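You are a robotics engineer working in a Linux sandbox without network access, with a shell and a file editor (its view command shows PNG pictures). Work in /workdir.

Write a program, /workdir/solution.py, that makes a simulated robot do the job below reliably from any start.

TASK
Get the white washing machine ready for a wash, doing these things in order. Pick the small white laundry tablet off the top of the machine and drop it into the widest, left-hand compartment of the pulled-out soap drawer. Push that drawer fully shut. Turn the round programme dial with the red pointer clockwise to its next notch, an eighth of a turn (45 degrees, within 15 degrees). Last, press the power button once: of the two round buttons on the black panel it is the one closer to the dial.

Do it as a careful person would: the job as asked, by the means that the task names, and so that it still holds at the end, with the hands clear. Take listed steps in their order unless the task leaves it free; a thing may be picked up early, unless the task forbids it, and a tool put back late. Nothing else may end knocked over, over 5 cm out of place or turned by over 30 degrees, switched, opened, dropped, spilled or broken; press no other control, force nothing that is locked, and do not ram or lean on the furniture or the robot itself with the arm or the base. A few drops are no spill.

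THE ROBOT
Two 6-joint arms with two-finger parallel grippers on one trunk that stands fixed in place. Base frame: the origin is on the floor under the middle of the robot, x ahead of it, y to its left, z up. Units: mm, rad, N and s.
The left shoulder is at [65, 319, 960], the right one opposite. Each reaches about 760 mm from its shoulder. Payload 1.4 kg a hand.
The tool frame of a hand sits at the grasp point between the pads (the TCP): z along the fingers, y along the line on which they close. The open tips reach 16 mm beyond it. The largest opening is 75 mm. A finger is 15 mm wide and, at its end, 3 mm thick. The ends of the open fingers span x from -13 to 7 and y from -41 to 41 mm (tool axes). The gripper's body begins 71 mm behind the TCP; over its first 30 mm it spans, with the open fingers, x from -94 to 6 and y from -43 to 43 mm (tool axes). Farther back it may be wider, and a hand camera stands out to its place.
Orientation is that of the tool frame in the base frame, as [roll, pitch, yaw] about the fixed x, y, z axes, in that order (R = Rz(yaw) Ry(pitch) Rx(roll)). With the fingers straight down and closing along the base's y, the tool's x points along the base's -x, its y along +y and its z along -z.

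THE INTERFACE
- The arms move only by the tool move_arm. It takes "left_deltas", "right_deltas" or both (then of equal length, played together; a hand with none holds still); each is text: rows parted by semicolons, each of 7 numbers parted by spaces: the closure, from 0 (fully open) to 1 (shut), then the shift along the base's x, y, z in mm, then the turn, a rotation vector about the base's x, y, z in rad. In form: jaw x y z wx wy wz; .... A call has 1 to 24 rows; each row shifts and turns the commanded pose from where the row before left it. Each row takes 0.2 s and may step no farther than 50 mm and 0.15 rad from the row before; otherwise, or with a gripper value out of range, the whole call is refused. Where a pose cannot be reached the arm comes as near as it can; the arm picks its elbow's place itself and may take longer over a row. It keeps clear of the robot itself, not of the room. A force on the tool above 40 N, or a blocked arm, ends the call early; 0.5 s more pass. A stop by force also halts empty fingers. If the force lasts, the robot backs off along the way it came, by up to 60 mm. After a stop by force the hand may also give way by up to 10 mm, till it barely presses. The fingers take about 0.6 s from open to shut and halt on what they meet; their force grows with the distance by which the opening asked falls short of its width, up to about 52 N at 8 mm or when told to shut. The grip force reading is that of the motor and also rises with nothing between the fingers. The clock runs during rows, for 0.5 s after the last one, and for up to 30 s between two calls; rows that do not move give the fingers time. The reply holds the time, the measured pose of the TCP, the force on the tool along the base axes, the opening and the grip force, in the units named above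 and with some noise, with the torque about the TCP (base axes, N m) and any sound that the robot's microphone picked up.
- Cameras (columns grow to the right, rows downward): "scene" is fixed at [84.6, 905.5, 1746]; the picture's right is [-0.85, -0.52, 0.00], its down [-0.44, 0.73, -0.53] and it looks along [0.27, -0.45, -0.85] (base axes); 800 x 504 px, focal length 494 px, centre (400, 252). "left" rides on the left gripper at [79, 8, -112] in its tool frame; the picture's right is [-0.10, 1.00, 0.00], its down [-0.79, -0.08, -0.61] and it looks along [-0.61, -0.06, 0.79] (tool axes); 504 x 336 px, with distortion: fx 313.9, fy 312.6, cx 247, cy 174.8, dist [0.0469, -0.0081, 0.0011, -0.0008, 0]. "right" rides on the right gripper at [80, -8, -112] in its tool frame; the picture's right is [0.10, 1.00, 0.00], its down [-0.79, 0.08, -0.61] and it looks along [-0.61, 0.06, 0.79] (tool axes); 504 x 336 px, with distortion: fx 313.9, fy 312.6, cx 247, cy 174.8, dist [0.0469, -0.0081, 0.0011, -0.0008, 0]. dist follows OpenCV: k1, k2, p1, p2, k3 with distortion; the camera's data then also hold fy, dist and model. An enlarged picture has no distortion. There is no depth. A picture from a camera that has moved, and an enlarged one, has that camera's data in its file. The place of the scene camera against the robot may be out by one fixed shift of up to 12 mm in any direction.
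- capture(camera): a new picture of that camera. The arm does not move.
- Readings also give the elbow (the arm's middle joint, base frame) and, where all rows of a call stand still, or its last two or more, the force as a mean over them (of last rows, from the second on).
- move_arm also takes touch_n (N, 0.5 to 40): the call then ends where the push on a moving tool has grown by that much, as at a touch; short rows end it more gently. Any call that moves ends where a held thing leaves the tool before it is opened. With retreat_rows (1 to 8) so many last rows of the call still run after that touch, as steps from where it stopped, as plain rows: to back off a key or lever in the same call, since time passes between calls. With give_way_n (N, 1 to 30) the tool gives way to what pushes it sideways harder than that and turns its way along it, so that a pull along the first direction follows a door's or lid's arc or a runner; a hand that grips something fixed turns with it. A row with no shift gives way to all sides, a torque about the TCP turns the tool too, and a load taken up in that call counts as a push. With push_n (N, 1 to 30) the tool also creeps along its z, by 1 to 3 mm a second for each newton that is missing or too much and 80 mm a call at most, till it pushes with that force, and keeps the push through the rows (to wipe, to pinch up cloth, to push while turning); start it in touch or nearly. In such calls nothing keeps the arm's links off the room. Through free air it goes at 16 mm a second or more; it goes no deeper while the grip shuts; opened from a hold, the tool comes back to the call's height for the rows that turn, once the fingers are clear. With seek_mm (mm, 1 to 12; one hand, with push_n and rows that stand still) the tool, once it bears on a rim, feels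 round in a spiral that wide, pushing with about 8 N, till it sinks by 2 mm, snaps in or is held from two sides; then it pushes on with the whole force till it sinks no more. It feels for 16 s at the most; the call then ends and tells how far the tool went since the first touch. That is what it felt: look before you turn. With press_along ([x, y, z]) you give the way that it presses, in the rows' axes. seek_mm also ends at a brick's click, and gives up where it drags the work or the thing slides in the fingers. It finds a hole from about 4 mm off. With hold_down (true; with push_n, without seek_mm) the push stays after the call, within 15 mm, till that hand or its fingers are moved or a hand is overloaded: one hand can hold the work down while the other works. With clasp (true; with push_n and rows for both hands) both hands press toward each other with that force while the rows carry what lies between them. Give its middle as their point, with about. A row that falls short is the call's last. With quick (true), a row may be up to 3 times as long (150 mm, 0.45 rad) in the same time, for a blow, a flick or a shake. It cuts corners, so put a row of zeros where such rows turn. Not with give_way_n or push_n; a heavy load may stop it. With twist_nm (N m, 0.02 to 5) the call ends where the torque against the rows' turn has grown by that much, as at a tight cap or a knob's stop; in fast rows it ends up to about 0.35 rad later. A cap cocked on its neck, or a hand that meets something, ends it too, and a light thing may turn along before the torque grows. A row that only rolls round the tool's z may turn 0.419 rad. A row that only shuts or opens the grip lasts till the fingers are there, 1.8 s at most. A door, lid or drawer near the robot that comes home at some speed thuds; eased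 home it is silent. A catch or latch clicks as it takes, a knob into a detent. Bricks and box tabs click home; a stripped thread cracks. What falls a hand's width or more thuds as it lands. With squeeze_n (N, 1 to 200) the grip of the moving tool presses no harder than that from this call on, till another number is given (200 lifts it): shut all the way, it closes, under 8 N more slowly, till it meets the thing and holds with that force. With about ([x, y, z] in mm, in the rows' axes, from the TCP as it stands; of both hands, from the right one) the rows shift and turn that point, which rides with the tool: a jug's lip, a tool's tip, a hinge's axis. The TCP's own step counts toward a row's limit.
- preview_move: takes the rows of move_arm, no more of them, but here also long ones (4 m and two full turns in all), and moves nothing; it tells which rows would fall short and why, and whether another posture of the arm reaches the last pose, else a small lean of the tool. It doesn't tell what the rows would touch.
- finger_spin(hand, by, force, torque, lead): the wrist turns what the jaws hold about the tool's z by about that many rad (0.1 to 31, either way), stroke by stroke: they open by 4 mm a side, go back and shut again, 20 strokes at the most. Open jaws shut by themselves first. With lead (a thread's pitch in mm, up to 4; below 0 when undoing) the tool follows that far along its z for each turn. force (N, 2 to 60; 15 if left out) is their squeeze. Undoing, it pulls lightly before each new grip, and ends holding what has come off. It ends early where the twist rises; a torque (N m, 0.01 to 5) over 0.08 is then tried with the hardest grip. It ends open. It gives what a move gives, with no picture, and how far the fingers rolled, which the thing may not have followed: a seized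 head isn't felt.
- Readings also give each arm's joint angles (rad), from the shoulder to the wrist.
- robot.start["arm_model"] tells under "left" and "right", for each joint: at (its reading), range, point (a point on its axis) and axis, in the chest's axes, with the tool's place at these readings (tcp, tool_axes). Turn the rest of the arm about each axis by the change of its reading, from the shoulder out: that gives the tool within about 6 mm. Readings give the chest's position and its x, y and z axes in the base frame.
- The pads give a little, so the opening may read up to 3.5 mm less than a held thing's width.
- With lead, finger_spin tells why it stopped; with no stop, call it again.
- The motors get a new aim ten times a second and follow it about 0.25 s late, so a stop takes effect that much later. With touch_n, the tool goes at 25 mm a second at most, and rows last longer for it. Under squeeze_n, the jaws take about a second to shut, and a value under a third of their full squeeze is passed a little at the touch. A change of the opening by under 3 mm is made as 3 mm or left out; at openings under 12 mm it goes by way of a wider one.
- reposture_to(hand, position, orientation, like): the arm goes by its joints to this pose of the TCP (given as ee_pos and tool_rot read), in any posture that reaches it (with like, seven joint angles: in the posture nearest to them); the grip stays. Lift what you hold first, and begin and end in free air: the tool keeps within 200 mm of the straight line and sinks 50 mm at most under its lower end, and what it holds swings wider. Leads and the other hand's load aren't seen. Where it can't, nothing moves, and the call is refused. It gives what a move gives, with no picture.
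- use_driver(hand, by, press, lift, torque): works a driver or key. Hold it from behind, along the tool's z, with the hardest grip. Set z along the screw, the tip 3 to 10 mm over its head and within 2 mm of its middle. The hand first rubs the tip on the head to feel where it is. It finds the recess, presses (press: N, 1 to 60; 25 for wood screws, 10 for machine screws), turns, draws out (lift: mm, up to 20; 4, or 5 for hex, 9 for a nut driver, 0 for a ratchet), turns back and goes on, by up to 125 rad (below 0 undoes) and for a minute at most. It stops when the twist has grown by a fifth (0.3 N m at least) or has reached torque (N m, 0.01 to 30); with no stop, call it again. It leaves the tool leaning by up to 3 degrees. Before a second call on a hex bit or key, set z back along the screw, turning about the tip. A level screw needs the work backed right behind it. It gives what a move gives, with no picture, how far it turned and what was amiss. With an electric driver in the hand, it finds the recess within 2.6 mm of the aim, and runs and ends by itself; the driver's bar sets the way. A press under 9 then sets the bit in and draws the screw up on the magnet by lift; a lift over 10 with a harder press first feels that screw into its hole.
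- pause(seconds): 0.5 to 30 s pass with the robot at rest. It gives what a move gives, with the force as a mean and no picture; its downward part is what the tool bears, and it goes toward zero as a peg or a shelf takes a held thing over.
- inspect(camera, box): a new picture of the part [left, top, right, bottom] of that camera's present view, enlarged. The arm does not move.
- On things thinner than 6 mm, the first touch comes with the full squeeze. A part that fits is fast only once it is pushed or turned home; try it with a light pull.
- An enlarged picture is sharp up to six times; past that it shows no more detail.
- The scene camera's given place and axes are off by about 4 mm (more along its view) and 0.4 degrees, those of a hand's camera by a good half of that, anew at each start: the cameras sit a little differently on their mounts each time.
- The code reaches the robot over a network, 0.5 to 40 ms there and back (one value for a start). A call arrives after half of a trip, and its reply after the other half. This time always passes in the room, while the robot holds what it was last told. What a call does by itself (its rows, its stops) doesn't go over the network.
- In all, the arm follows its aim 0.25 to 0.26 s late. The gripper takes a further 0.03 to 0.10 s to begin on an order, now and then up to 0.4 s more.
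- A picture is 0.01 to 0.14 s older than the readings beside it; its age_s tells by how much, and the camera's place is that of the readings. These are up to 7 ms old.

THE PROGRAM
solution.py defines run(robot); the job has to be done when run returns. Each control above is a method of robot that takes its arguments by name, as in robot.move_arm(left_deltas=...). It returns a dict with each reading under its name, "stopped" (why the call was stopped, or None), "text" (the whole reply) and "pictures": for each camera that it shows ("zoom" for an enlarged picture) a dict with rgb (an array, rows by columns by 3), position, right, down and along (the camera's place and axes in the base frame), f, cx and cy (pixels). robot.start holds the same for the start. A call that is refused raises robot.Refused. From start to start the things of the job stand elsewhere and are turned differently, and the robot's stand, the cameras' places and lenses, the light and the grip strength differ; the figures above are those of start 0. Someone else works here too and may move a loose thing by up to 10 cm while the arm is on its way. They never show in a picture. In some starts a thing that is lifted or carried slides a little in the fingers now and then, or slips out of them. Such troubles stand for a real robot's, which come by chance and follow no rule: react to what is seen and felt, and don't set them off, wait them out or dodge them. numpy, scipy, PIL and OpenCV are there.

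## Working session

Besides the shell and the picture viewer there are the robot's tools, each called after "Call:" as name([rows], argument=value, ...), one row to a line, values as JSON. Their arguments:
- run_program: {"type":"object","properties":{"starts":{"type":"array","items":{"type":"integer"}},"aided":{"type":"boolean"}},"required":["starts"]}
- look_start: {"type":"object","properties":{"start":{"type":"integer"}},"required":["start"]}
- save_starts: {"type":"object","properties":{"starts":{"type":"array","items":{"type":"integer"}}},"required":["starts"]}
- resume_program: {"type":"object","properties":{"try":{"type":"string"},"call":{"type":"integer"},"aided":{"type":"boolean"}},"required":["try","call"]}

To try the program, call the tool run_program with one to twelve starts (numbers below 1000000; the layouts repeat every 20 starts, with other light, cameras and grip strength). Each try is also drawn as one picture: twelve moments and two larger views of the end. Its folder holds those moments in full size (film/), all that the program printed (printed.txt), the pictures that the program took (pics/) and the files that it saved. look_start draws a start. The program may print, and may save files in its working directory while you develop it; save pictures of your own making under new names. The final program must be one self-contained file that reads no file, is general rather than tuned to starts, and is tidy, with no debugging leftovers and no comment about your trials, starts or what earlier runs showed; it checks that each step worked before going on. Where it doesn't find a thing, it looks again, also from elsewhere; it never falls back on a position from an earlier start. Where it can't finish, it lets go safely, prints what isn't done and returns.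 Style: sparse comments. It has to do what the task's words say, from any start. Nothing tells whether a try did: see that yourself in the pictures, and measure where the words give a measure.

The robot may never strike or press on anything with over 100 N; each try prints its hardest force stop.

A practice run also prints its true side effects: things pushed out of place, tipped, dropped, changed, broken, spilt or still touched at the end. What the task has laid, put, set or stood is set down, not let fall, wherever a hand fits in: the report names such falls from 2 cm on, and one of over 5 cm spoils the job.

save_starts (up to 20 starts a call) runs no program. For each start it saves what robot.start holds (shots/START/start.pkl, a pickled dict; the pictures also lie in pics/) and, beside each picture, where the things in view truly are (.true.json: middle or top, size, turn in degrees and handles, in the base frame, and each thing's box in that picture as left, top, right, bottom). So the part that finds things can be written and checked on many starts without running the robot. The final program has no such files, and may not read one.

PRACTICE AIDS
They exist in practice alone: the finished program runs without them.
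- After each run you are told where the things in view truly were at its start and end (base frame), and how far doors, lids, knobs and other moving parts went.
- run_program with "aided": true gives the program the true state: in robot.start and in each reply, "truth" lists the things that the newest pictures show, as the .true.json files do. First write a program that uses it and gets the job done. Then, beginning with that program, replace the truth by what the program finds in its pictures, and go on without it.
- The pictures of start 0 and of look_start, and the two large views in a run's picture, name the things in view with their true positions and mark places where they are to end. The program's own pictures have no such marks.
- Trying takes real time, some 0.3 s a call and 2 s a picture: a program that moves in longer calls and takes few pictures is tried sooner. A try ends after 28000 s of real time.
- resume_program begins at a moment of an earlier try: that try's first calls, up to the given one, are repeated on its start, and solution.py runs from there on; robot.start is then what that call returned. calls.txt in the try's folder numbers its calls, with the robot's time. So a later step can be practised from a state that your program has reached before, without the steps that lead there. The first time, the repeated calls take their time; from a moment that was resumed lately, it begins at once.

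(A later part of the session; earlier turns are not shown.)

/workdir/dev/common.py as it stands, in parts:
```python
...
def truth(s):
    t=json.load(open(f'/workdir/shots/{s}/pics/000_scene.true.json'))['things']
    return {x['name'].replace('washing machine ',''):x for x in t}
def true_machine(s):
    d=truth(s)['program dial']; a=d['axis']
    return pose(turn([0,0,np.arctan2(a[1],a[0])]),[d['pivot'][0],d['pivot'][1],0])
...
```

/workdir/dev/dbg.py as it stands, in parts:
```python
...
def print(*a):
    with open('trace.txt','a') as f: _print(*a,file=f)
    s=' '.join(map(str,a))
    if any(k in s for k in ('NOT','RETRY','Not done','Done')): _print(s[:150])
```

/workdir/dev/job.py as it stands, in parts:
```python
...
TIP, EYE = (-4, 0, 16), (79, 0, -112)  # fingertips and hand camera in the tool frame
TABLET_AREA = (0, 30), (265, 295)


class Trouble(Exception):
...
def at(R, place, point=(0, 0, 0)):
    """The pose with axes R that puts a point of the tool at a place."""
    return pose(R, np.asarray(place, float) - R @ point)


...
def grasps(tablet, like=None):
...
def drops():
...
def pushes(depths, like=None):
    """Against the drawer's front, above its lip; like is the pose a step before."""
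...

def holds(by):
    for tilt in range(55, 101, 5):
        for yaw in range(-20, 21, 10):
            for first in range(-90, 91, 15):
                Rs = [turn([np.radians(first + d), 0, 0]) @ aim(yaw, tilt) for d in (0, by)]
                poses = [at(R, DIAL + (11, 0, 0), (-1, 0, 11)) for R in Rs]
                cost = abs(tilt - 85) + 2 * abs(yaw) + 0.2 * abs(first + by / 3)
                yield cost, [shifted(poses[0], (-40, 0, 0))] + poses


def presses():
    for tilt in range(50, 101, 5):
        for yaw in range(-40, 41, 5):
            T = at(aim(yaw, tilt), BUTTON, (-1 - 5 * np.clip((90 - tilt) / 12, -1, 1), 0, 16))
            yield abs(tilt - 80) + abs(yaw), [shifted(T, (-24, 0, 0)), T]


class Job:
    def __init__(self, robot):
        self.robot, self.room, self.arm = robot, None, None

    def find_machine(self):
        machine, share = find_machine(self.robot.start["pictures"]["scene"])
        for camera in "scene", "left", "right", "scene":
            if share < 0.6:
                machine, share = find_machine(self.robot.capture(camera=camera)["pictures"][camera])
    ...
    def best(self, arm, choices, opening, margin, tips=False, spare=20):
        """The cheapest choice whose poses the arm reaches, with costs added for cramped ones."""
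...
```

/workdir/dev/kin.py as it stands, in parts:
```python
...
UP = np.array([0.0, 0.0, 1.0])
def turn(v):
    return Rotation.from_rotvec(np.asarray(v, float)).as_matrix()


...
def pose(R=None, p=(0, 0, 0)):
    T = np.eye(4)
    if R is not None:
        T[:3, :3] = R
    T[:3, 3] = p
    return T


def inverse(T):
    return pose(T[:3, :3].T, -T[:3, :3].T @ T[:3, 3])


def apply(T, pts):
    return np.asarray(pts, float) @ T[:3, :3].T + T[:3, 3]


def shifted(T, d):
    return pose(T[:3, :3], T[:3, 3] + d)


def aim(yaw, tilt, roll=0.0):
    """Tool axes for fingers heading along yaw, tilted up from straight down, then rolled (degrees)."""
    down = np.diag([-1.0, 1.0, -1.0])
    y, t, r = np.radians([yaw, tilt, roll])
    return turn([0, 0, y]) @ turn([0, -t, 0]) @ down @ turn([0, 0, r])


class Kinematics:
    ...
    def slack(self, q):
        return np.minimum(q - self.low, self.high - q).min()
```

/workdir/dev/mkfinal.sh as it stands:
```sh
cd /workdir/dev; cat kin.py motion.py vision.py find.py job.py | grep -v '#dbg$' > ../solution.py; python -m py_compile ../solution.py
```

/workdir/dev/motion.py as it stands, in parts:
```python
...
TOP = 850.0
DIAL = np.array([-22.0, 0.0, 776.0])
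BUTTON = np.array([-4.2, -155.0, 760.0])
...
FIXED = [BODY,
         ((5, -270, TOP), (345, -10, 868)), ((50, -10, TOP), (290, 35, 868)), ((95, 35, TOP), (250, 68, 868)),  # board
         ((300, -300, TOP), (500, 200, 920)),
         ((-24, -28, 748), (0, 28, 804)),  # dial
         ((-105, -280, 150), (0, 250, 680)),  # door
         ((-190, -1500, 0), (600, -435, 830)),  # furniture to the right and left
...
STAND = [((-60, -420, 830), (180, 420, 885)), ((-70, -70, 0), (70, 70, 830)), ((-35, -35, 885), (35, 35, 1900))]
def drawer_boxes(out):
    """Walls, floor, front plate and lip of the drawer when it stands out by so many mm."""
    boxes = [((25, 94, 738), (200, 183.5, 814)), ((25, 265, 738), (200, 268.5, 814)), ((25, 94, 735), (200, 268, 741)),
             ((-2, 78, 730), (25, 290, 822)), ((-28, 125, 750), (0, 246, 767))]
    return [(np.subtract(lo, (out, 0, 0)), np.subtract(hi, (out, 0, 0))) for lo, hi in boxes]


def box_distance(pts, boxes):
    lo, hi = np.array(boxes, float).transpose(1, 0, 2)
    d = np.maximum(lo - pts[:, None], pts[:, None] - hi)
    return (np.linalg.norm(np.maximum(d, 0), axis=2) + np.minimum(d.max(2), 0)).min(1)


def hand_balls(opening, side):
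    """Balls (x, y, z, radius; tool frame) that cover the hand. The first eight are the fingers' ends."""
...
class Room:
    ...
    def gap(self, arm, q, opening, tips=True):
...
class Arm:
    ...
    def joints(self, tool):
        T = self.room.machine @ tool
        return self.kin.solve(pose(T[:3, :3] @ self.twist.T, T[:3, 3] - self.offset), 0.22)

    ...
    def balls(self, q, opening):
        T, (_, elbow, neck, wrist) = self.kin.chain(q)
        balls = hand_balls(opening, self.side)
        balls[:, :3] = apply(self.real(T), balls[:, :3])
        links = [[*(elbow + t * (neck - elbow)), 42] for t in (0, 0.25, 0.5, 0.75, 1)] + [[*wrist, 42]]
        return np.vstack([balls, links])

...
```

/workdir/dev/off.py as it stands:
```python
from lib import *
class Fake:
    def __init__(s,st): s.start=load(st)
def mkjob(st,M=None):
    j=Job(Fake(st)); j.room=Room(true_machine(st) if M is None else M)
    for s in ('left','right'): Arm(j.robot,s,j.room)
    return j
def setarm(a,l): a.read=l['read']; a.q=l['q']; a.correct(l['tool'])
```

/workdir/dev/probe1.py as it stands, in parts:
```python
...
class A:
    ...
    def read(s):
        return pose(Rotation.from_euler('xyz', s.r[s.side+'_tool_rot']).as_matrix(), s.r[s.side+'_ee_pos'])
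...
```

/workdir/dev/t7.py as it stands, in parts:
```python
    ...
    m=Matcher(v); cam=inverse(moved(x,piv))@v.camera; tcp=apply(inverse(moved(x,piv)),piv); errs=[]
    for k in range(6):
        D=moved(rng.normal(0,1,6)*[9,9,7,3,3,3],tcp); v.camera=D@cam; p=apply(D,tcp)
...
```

```bash
cd /workdir/dev; cat lib.py | head -30; cat > t15.py <<'E'
from off import *
rng=np.random.default_rng(int(sys.argv[1]))
for k in range(int(sys.argv[2])):
    st=int(rng.integers(20)); M=true_machine(st)
    d=np.r_[rng.choice([-50,0,50],2),0]
    M=M@pose(None,d); j=mkjob(st,M); room=j.room
    for a in room.arms: a.offset=rng.normal(0,5,3); a.twist=turn(np.radians(rng.normal(0,2,3)))
    tab=pose(turn([0,0,rng.uniform(0,np.pi)]),(rng.uniform(15,160),rng.uniform(150,285),TOP))
    G,D=list(grasps(tab)),list(drops())
    cs=[j.best(a,G,68,12)[0]+j.best(a,D,40,8,True)[0] for a in room.arms]; a=room.arms[int(np.argmin(cs))]
    bad=[]
    if min(cs)==np.inf:
        bad.append('grasp' if min(j.best(x,D,40,8,True)[0] for x in room.arms)<np.inf else 'drop')
    else:
        c,P=j.best(a,pushes((-225,-192)),0,15)
        for x in np.linspace(-225,-18,15)[1:]:
            if not P: break
            room.out=min(room.out,-x-2); c,P=j.best(a,pushes([x],P[0]),0,15)
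        if not P: bad.append('push%d'%x)
    room.out=0
    if min(j.best(x,holds(45),75,10)[0] for x in room.arms)==np.inf: bad.append('dial')
    if min(j.best(x,presses(),75,10,False,45)[0] for x in room.arms)==np.inf: bad.append('btn')
    sh=[np.linalg.norm(apply(M,tab[:3,3])-x.kin.base) for x in room.arms]
    print(st,d[:2],'tab',tab[:2,3].round(),'dist %.0f'%min(sh),'FAIL' if bad else 'ok',*bad,flush=True)
E
(python t15.py 1 50 > /tmp/a1.txt & python t15.py 2 50 > /tmp/a2.txt; wait); cat /tmp/a1.txt /tmp/a2.txt | grep -c ok; cat /tmp/a1.txt /tmp/a2.txt | grep FAIL; python - <<'E'
from off import *
print([int(min(np.linalg.norm(np.array(truth(s)['laundry tablet']['centre'])-8*UP-a.kin.base) for a in mkjob(s).room.arms)) for s in range(20)])
E
```

```text
from common import *
for f in ('motion','vision','find','job'): exec(open(f'/workdir/dev/{f}.py').read())
def mkview(d):
    v=View.__new__(View); v.__dict__.update(d); return v
def angles(T):
    z=T[:3,2]; y=T[:3,1]
    return np.r_[T[:3,3], np.degrees([np.arctan2(-y[0],y[1]), np.arccos(np.clip(-z[2],-1,1)), np.arcsin(y[2])])]
def over(v,edges,s=1.5,box=None):
    im=cv2.resize(bright(v.rgb,.8),None,fx=s,fy=s,interpolation=cv2.INTER_CUBIC)
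    if edges is not None:
        for u in v.project(edges[:,:3]):
            if abs(u).max()<3000: cv2.circle(im,(int((u[0]+.5)*s),int((u[1]+.5)*s)),1,(0,255,0),-1)
    if box is not None:
        c=(v.project(box[0])*s).astype(int); r=int(box[1]*s); im=np.pad(im,((r,r),(r,r),(0,0)))[c[1]:c[1]+2*r,c[0]:c[0]+2*r]
    return im[::-1,::-1] if v.size[0]<600 else im
68
18 [50 50] tab [ 56. 179.] dist 778 FAIL grasp btn
13 [ 0 50] tab [126. 179.] dist 798 FAIL grasp
16 [50 50] tab [ 70. 248.] dist 843 FAIL drop
17 [ 50 -50] tab [ 91. 170.] dist 815 FAIL grasp
19 [-50 -50] tab [146. 152.] dist 772 FAIL grasp
19 [ 50 -50] tab [ 96. 202.] dist 818 FAIL grasp
12 [0 0] tab [154. 279.] dist 829 FAIL grasp
7 [50 50] tab [147. 220.] dist 828 FAIL grasp
7 [50  0] tab [152. 280.] dist 835 FAIL grasp
16 [ 0 50] tab [120. 267.] dist 858 FAIL drop
5 [ 50 -50] tab [131. 237.] dist 851 FAIL grasp
17 [  0 -50] tab [155. 253.] dist 825 FAIL grasp
14 [ 0 50] tab [113. 207.] dist 578 FAIL dial
13 [ 50 -50] tab [147. 252.] dist 867 FAIL grasp
4 [-50  50] tab [127. 278.] dist 761 FAIL grasp
1 [-50   0] tab [154. 199.] dist 775 FAIL grasp
15 [50 50] tab [141. 267.] dist 865 FAIL grasp
16 [0 0] tab [111. 275.] dist 819 FAIL grasp
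18 [0 0] tab [100. 270.] dist 775 FAIL grasp
16 [-50 -50] tab [107. 281.] dist 752 FAIL grasp
5 [50 50] tab [143. 242.] dist 869 FAIL grasp btn
12 [ 0 50] tab [136. 163.] dist 807 FAIL grasp
5 [0 0] tab [149. 256.] dist 823 FAIL grasp
12 [50 50] tab [155. 156.] dist 875 FAIL grasp
7 [50  0] tab [155. 277.] dist 837 FAIL grasp
8 [0 0] tab [152. 165.] dist 773 FAIL grasp
13 [  0 -50] tab [ 98. 263.] dist 769 FAIL grasp
1 [-50 -50] tab [150. 234.] dist 771 FAIL grasp
19 [50  0] tab [145. 255.] dist 867 FAIL grasp
6 [50  0] tab [151. 259.] dist 790 FAIL grasp
7 [50 50] tab [158. 190.] dist 834 FAIL grasp
16 [50  0] tab [ 55. 198.] dist 755 FAIL drop
[609, 699, 632, 556, 698, 702, 711, 737, 648, 713, 690, 556, 715, 724, 575, 700, 724, 699, 715, 736]
```

```bash
cd /workdir/dev; cat > t16.py <<'E'
from off import *
from collections import Counter
seen=Counter()
for s in range(20):
    M=true_machine(s); B=inverse(M); seen[(round(np.degrees(np.arctan2(M[1,0],M[0,0]))),int(round(B[0,3],-1)),int(round(B[1,3],-1)))]+=1
print(dict(seen))
rng=np.random.default_rng(int(sys.argv[1]))
H,P=list(holds(45)),list(presses())
for st,ds in ((14,product((-50,0,50),(-50,0,50,100))),(4,product((-50,0,50),(-100,-50,0,50))),(6,product((-100,-50,0),(-50,0,50,100)))):
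  for d in ds:
    M=true_machine(st)@pose(None,(*d,0)); j=mkjob(st,M); room=j.room; room.out=0; o=[]
    for k in range(3):
        for a in room.arms: a.offset=rng.normal(0,5,3); a.twist=turn(np.radians(rng.normal(0,2,3)))
        o.append((min(j.best(x,H,75,10)[0] for x in room.arms),min(j.best(x,P,75,10,False,45)[0] for x in room.arms)))
    B=inverse(M); print(round(np.degrees(np.arctan2(M[1,0],M[0,0]))),B[:2,3].round(-1),'dial',np.array(o)[:,0].round(),'btn',np.array(o)[:,1].round(),flush=True)
E
python t16.py 1
```

```text
{(45, -720, -110): 1, (0, -720, -110): 7, (-45, -670, -110): 1, (45, -670, -60): 2, (-45, -620, -110): 1, (0, -620, -210): 2, (0, -670, -160): 3, (45, -670, -110): 1, (0, -720, -60): 1, (-45, -620, -210): 1}
45 [-620.  -60.] dial [34. 31. 31.] btn [10.  5.  5.]
45 [-620. -110.] dial [49. 66. 52.] btn [ 8. 12. 10.]
45 [-620. -160.] dial [inf inf inf] btn [15. 20. 15.]
45 [-620. -210.] dial [52. inf 54.] btn [34. 49. 25.]
45 [-670.  -60.] dial [26. 26. 26.] btn [5. 5. 5.]
45 [-670. -110.] dial [47. 52. 28.] btn [ 6. 12.  5.]
45 [-670. -160.] dial [49. 49. inf] btn [10. 10. 17.]
45 [-670. -210.] dial [31. 43. 40.] btn [20. 20. 20.]
45 [-720.  -60.] dial [18. 19. 16.] btn [0. 1. 0.]
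45 [-720. -110.] dial [25. 23. 30.] btn [5. 2. 8.]
45 [-720. -160.] dial [41. 36. 32.] btn [10. 10. 10.]
45 [-720. -210.] dial [20. 20. 23.] btn [10. 10. 12.]
-45 [-570.  -10.] dial [26. 26. 29.] btn [inf inf inf]
-45 [-570.  -60.] dial [21. 16. 16.] btn [inf inf inf]
-45 [-570. -110.] dial [ 8. 13.  6.] btn [39. 46. inf]
-45 [-570. -160.] dial [3. 3. 6.] btn [21. 25. 25.]
-45 [-620.  -10.] dial [21. 21. 25.] btn [inf inf inf]
-45 [-620.  -60.] dial [18. 17. 11.] btn [inf 55. 25.]
-45 [-620. -110.] dial [13.  9. 10.] btn [25. 25. 25.]
-45 [-620. -160.] dial [8. 4. 7.] btn [15. 10. 15.]
-45 [-670.  -10.] dial [21. 17. 17.] btn [inf 55. 55.]
-45 [-670.  -60.] dial [15. 11. 13.] btn [25. 25. 25.]
-45 [-670. -110.] dial [5. 9. 9.] btn [15. 15. 15.]
-45 [-670. -160.] dial [3. 0. 6.] btn [10. 10. 14.]
0 [-520. -160.] dial [10. 10. 10.] btn [0. 0. 0.]
0 [-520. -210.] dial [11. 15. 11.] btn [0. 0. 0.]
0 [-520. -260.] dial [24. 20. 22.] btn [0. 0. 0.]
0 [-520. -310.] dial [20. 20. 20.] btn [5. 0. 0.]
0 [-570. -160.] dial [3. 0. 3.] btn [0. 0. 0.]
0 [-570. -210.] dial [18. 11. 15.] btn [0. 0. 0.]
0 [-570. -260.] dial [18. 15. 17.] btn [0. 0. 0.]
0 [-570. -310.] dial [16. 16. 16.] btn [5. 7. 8.]
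0 [-620. -160.] dial [10.  8. 11.] btn [0. 0. 0.]
0 [-620. -210.] dial [ 9.  8. 11.] btn [0. 0. 0.]
0 [-620. -260.] dial [11. 10. 11.] btn [0. 0. 0.]
0 [-620. -310.] dial [11. 12. 11.] btn [4. 4. 3.]
```

```bash
cd /workdir/dev; cat > t17.py <<'E'
from off import *
rng=np.random.default_rng(int(sys.argv[1]))
def holds2(by):
    for tilt,yaw,first,back in product(range(45,101,5),range(-30,31,10),range(-90,91,15),(40,28)):
        Rs = [turn([np.radians(first + d), 0, 0]) @ aim(yaw, tilt) for d in (0, by)]
        poses = [at(R, DIAL + (11, 0, 0), (-1, 0, 11)) for R in Rs]
        cost = abs(tilt - 85) + 2 * abs(yaw) + 0.2 * abs(first + by / 3) + 2*(40-back)
        yield cost, [shifted(poses[0], (-back, 0, 0))] + poses, (tilt,yaw,first,back)
def presses2():
    for tilt,yaw,roll in product(range(40,101,5),range(-45,46,5),(0,-30,30)):
        T = at(aim(yaw, tilt,roll), BUTTON, (-1 - 5 * np.clip((90 - tilt) / 12, -1, 1), 0, 16))
        yield abs(tilt - 80) + abs(yaw)+abs(roll), [shifted(T, (-24, 0, 0)), T], (tilt,yaw,roll)
def go(j,C,*a):
    r=[j.best(x,[c[:2] for c in C],*a) for x in j.room.arms]; k=int(r[1][0]<r[0][0]); c,P=r[k]; arm=j.room.arms[k]
    if P is None: return 'none'
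    return '%s %.0f %s gaps %s'%(arm.side[0],c,[x[2] for x in C if x[1] is P][0],[round(j.room.gap(arm,arm.joints(T)[0],75,False)) for T in P])
H,P=list(holds2(45)),list(presses2())
for st,ds in ((14,((-50,0),(-50,50),(-50,100),(0,50),(0,0))),(4,((0,-50),(0,0),(50,-50)))):
  for d in ds:
    M=true_machine(st)@pose(None,(*d,0)); j=mkjob(st,M); room=j.room; room.out=0
    for k in range(3):
        for a in room.arms: a.offset=rng.normal(0,5,3); a.twist=turn(np.radians(rng.normal(0,2,3)))
        B=inverse(M); print(round(np.degrees(np.arctan2(M[1,0],M[0,0]))),B[:2,3].round(-1),go(j,H,75,10) if st==14 else go(j,P,75,10,False,45),flush=True)
E
python t17.py 1
```

```text
45 [-620. -110.] l 79 (55, 0, 30, 28) gaps [7, 6, 6]
45 [-620. -110.] l 52 (55, 0, 15, 40) gaps [12, 12, 6]
45 [-620. -110.] l 52 (55, 0, 15, 40) gaps [12, 12, 6]
45 [-620. -160.] none
45 [-620. -160.] none
45 [-620. -160.] none
45 [-620. -210.] l 61 (55, 0, -60, 40) gaps [4, 6, 12]
45 [-620. -210.] l 79 (55, 0, -60, 28) gaps [8, 6, 11]
45 [-620. -210.] l 49 (55, 0, -30, 40) gaps [13, 6, 6]
45 [-670. -160.] l 49 (55, 0, 0, 40) gaps [6, 12, 6]
45 [-670. -160.] l 103 (55, 10, -30, 28) gaps [5, 3, 3]
45 [-670. -160.] l 49 (55, 0, 0, 40) gaps [6, 12, 6]
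45 [-670. -110.] l 49 (55, 0, 0, 40) gaps [14, 12, 6]
45 [-670. -110.] l 32 (60, 0, 15, 40) gaps [10, 16, 15]
45 [-670. -110.] l 38 (60, 0, 15, 40) gaps [8, 16, 15]
-45 [-620.  -60.] r 39 (55, -5, 0) gaps [10, 8]
-45 [-620.  -60.] r 55 (50, 0, 0) gaps [5, 4]
-45 [-620.  -60.] r 55 (50, 0, 0) gaps [13, 4]
-45 [-620. -110.] r 20 (60, 0, 0) gaps [11, 16]
-45 [-620. -110.] r 25 (55, 0, 0) gaps [20, 12]
-45 [-620. -110.] r 25 (55, 0, 0) gaps [23, 12]
-45 [-670.  -60.] r 25 (55, 0, 0) gaps [27, 12]
-45 [-670.  -60.] r 25 (55, 0, 0) gaps [21, 12]
-45 [-670.  -60.] r 25 (55, 0, 0) gaps [16, 12]
```

```bash
cd /workdir/dev; cat > t18.py <<'E'
from off import *
M=true_machine(14)@pose(None,(-50,50,0)); j=mkjob(14,M); room=j.room; room.out=0; a=room.arms[0]
for tilt in (45,48,50,52,55,58,60):
  for first in (-45,-30,-15,0,15):
    Rs=[turn([np.radians(first+d),0,0])@aim(0,tilt) for d in (0,45)]
    P=[at(R,DIAL+(11,0,0),(-1,0,11)) for R in Rs]; P=[shifted(P[0],(-40,0,0))]+P; o=[]
    for T in P:
        q,left=a.joints(T); b=a.balls(q,75)[8:]
        g1=box_distance(apply(inverse(M),b[:,:3]),FIXED+drawer_boxes(0))-b[:,3]; g2=box_distance(b[:,:3],STAND)-28-b[:,3]
        o.append('m%3.0f(%2d) s%3.0f(%2d) k%.2f'%(g1.min(),g1.argmin(),g2.min(),g2.argmin(),a.kin.slack(q)))
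    if first in(-30,-15,0): print(tilt,first,' | '.join(o))
print(hand_balls(75,'left')[8:18])
E
python t18.py
```

```text
45 -30 m 27( 9) s-14(22) k0.31 | m-13( 9) s  3(22) k0.47 | m -6( 4) s -3(22) k0.45
45 -15 m 31( 9) s-20(22) k0.28 | m  4( 6) s -2(22) k0.44 | m-13( 4) s  0(22) k0.49
45 0 m 32( 6) s-23(22) k0.27 | m  4( 6) s -4(22) k0.43 | m-13( 4) s  5(22) k0.55
48 -30 m 33( 9) s -8(22) k0.26 | m -7( 9) s  6(22) k0.42 | m -0( 4) s -0(22) k0.40
48 -15 m 35( 1) s-17(21) k0.23 | m  6( 9) s  2(22) k0.39 | m -7( 4) s  1(22) k0.45
48 0 m 33( 1) s-23(21) k0.22 | m  6( 1) s -0(22) k0.38 | m -7( 4) s  5(22) k0.50
50 -30 m 37( 9) s -7(21) k0.23 | m -3( 9) s  8(22) k0.39 | m  4( 4) s  2(22) k0.37
50 -15 m 36( 1) s-16(21) k0.20 | m  7( 9) s  5(22) k0.36 | m -3( 4) s  3(22) k0.41
50 0 m 34( 6) s-21(21) k0.19 | m  8( 6) s  3(22) k0.35 | m -3( 4) s  6(22) k0.47
52 -30 m 40( 9) s -6(27) k0.21 | m  0( 9) s  6(27) k0.36 | m  7( 4) s  6(22) k0.34
52 -15 m 37( 1) s-17(28) k0.17 | m  9( 9) s  9(22) k0.33 | m  0( 4) s  6(22) k0.38
52 0 m 36( 6) s-20(28) k0.16 | m 10( 1) s  7(22) k0.33 | m  0( 4) s  7(22) k0.44
55 -30 m 43( 1) s-17(27) k0.17 | m  6( 9) s -7(27) k0.32 | m 12( 1) s  3(27) k0.30
55 -15 m 39( 1) s-26(28) k0.13 | m 12( 6) s -2(27) k0.29 | m  6( 4) s  2(27) k0.34
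55 0 m 37( 1) s-30(28) k0.13 | m 12( 1) s  1(27) k0.29 | m  6( 4) s  3(27) k0.39
58 -30 m 44( 1) s-27(27) k0.14 | m 12( 9) s-19(27) k0.29 | m 14( 6) s -9(27) k0.27
58 -15 m 40( 1) s-34(28) k0.10 | m 14( 1) s-13(27) k0.26 | m 12( 4) s-11(27) k0.31
58 0 m 39( 1) s-39(28) k0.09 | m 14( 1) s -9(27) k0.25 | m 12( 4) s-11(27) k0.24
60 -30 m 45( 1) s-33(27) k0.03 | m 15( 9) s-28(27) k0.19 | m 16( 1) s-17(27) k0.25
60 -15 m 41( 1) s-40(28) k0.08 | m 16( 1) s-20(27) k0.24 | m 15( 4) s-20(27) k0.24
60 0 m 40( 1) s-45(28) k0.07 | m 15( 6) s-16(27) k0.23 | m 15( 4) s-19(27) k0.14
[[  0.  -45.5 -28.    7. ]
 [-30.  -47.5 -25.   10. ]
 [ -3.  -49.5 -55.   10. ]
 [-45.  -59.5 -58.   14. ]
 [-84.  -49.5 -58.   12. ]
 [  0.   45.5 -28.    7. ]
 [-30.   47.5 -25.   10. ]
 [ -3.   49.5 -55.   10. ]
 [-45.   59.5 -58.   14. ]
 [-84.   49.5 -58.   12. ]]
```

```bash
cd /workdir/dev; cp job.py job_v1.py; python - <<'E'
s=open('job.py').read()
a=s.index('def holds(by):'); b=s.index('class Job:')
s=s[:a]+'''def holds(by):
    for tilt, yaw, first in product(FRONT_TILTS, range(-20, 21, 10), range(-90, 91, 15)):
        Rs = [turn([np.radians(first + d), 0, 0]) @ aim(yaw, tilt) for d in (0, by)]
        poses = [at(R, DIAL + (11, 0, 0), (-1, 0, 11)) for R in Rs]
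        cost = abs(tilt - 85) + 2 * abs(yaw) + 0.2 * abs(first + by / 3)
        yield cost, [shifted(poses[0], (-40, 0, 0))] + poses
        if tilt < 60:
            yield cost + 15, [shifted(poses[0], -40 * Rs[0][:, 2])] + poses


def presses():
    for tilt, yaw in product(FRONT_TILTS, range(-40, 41, 5)):
        T = at(aim(yaw, tilt), BUTTON, (-1 - 5 * np.clip((90 - tilt) / 12, -1, 1), 0, 16))
        yield abs(tilt - 80) + abs(yaw), [shifted(T, (-24, 0, 0)), T]


'''+s[b:]
s=s.replace("TABLET_AREA = (0, 30), (265, 295)\n","TABLET_AREA = (0, 30), (265, 295)\nFRONT_TILTS = (50, 52, 53.5, 55, 57.5, *range(60, 101, 5))\n")
open('job.py','w').write(s)
s=open('t16.py').read()
s=s.replace("((14,product((-50,0,50),(-50,0,50,100))),(4,product((-50,0,50),(-100,-50,0,50))),(6,product((-100,-50,0),(-50,0,50,100))))","((14,product((-50,0),(-50,0,50,100))),(4,product((0,50),(-50,0))))").replace("range(3)","range(6)")
open('t16.py','w').write(s)
E
python t16.py 1 & python t16.py 2 > /tmp/b.txt; wait; tail -12 /tmp/b.txt
```

```text
{(45, -720, -110): 1, (0, -720, -110): 7, (-45, -670, -110): 1, (45, -670, -60): 2, (-45, -620, -110): 1, (0, -620, -210): 2, (0, -670, -160): 3, (45, -670, -110): 1, (0, -720, -60): 1, (-45, -620, -210): 1}
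45 [-620.  -60.] dial [34. 30. 31. 30. 34. 33.] btn [10.  5.  5.  3.  7.  5.]
45 [-620. -110.] dial [51. 55. 36. 53. 81. 52.] btn [ 8. 10.  9. 10. 15. 10.]
45 [-620. -160.] dial [inf inf inf inf inf inf] btn [20. 20. 20. 15. 25. 15.]
45 [-620. -210.] dial [52. 52. 84. 47. 58. 65.] btn [25. 25. 55. 25. 30. 26.]
45 [-670.  -60.] dial [26. 26. 23. 26. 23. 30.] btn [2. 5. 0. 4. 0. 5.]
45 [-670. -110.] dial [34. 34. 34. 28. 28. 34.] btn [10. 10.  9.  5.  5. 10.]
45 [-670. -160.] dial [61. 61. 71. 48. 82. 61.] btn [15. 15. 15. 13. 17. 15.]
45 [-670. -210.] dial [34. 44. 28. 34. 35. 34.] btn [20. 22. 15. 20. 20. 15.]
-45 [-620.  -60.] dial [16. 18. 20. 18. 17. 11.] btn [38. 55. 58. inf 41. 25.]
-45 [-620. -110.] dial [13.  9. 10. 12.  9. 11.] btn [25. 22. 22. 25. 20. 22.]
-45 [-670.  -60.] dial [18. 13. 13. 15. 11. 13.] btn [35. 25. 22. 25. 22. 22.]
-45 [-670. -110.] dial [ 5.  9.  9.  8.  6. 11.] btn [15. 15. 15. 15. 15. 20.]
45 [-620.  -60.] dial [36. 34. 29. 31. 34. 34.] btn [10.  5.  5.  5.  5.  5.]
45 [-620. -110.] dial [36. 58. 34. 68. 59. inf] btn [10. 10.  7. 14. 10. 15.]
45 [-620. -160.] dial [inf inf inf inf inf inf] btn [15. 15. 20. 20. 15. 20.]
45 [-620. -210.] dial [inf 83. 76. 79. 34. 40.] btn [55. 33. 25. 38. 22. 25.]
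45 [-670.  -60.] dial [23. 31. 26. 30. 30. 30.] btn [ 0. 10.  1.  5.  7.  5.]
45 [-670. -110.] dial [34. 46. 34. 30. 30. 30.] btn [10. 10. 10.  5.  9.  5.]
45 [-670. -160.] dial [64. 34. 42. 83. 61. 42.] btn [15. 10. 10. 20. 15. 10.]
45 [-670. -210.] dial [34. 34. 28. 30. 30. 34.] btn [20. 15. 15. 20. 20. 20.]
-45 [-620.  -60.] dial [16. 19. 18. 18. 14. 16.] btn [48. 55. 55. inf 38. 51.]
-45 [-620. -110.] dial [13. 11. 10. 13.  6. 11.] btn [25. 25. 22. 26. 20. 25.]
-45 [-670.  -60.] dial [13. 13. 14. 13. 12. 13.] btn [22. 22. 25. 22. 22. 22.]
-45 [-670. -110.] dial [ 9. 13.  6. 12.  8.  8.] btn [15. 20. 15. 20. 15. 15.]
```

```bash
cd /workdir/dev; sh mkfinal.sh; diff final_v1.py ../solution.py; cp ../solution.py final_v2.py; md5sum ../solution.py
```

```text
747a748
> FRONT_TILTS = (50, 52, 53.5, 55, 57.5, *range(60, 101, 5))
843,849c844,850
<     for tilt in range(55, 101, 5):
<         for yaw in range(-20, 21, 10):
<             for first in range(-90, 91, 15):
<                 Rs = [turn([np.radians(first + d), 0, 0]) @ aim(yaw, tilt) for d in (0, by)]
<                 poses = [at(R, DIAL + (11, 0, 0), (-1, 0, 11)) for R in Rs]
<                 cost = abs(tilt - 85) + 2 * abs(yaw) + 0.2 * abs(first + by / 3)
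<                 yield cost, [shifted(poses[0], (-40, 0, 0))] + poses
---
>     for tilt, yaw, first in product(FRONT_TILTS, range(-20, 21, 10), range(-90, 91, 15)):
>         Rs = [turn([np.radians(first + d), 0, 0]) @ aim(yaw, tilt) for d in (0, by)]
>         poses = [at(R, DIAL + (11, 0, 0), (-1, 0, 11)) for R in Rs]
>         cost = abs(tilt - 85) + 2 * abs(yaw) + 0.2 * abs(first + by / 3)
>         yield cost, [shifted(poses[0], (-40, 0, 0))] + poses
>         if tilt < 60:
>             yield cost + 15, [shifted(poses[0], -40 * Rs[0][:, 2])] + poses
853,856c854,856
<     for tilt in range(50, 101, 5):
<         for yaw in range(-40, 41, 5):
<             T = at(aim(yaw, tilt), BUTTON, (-1 - 5 * np.clip((90 - tilt) / 12, -1, 1), 0, 16))
<             yield abs(tilt - 80) + abs(yaw), [shifted(T, (-24, 0, 0)), T]
---
>     for tilt, yaw in product(FRONT_TILTS, range(-40, 41, 5)):
>         T = at(aim(yaw, tilt), BUTTON, (-1 - 5 * np.clip((90 - tilt) / 12, -1, 1), 0, 16))
>         yield abs(tilt - 80) + abs(yaw), [shifted(T, (-24, 0, 0)), T]
2233aa12cf6456355aca140933e9797b  ../solution.py
```

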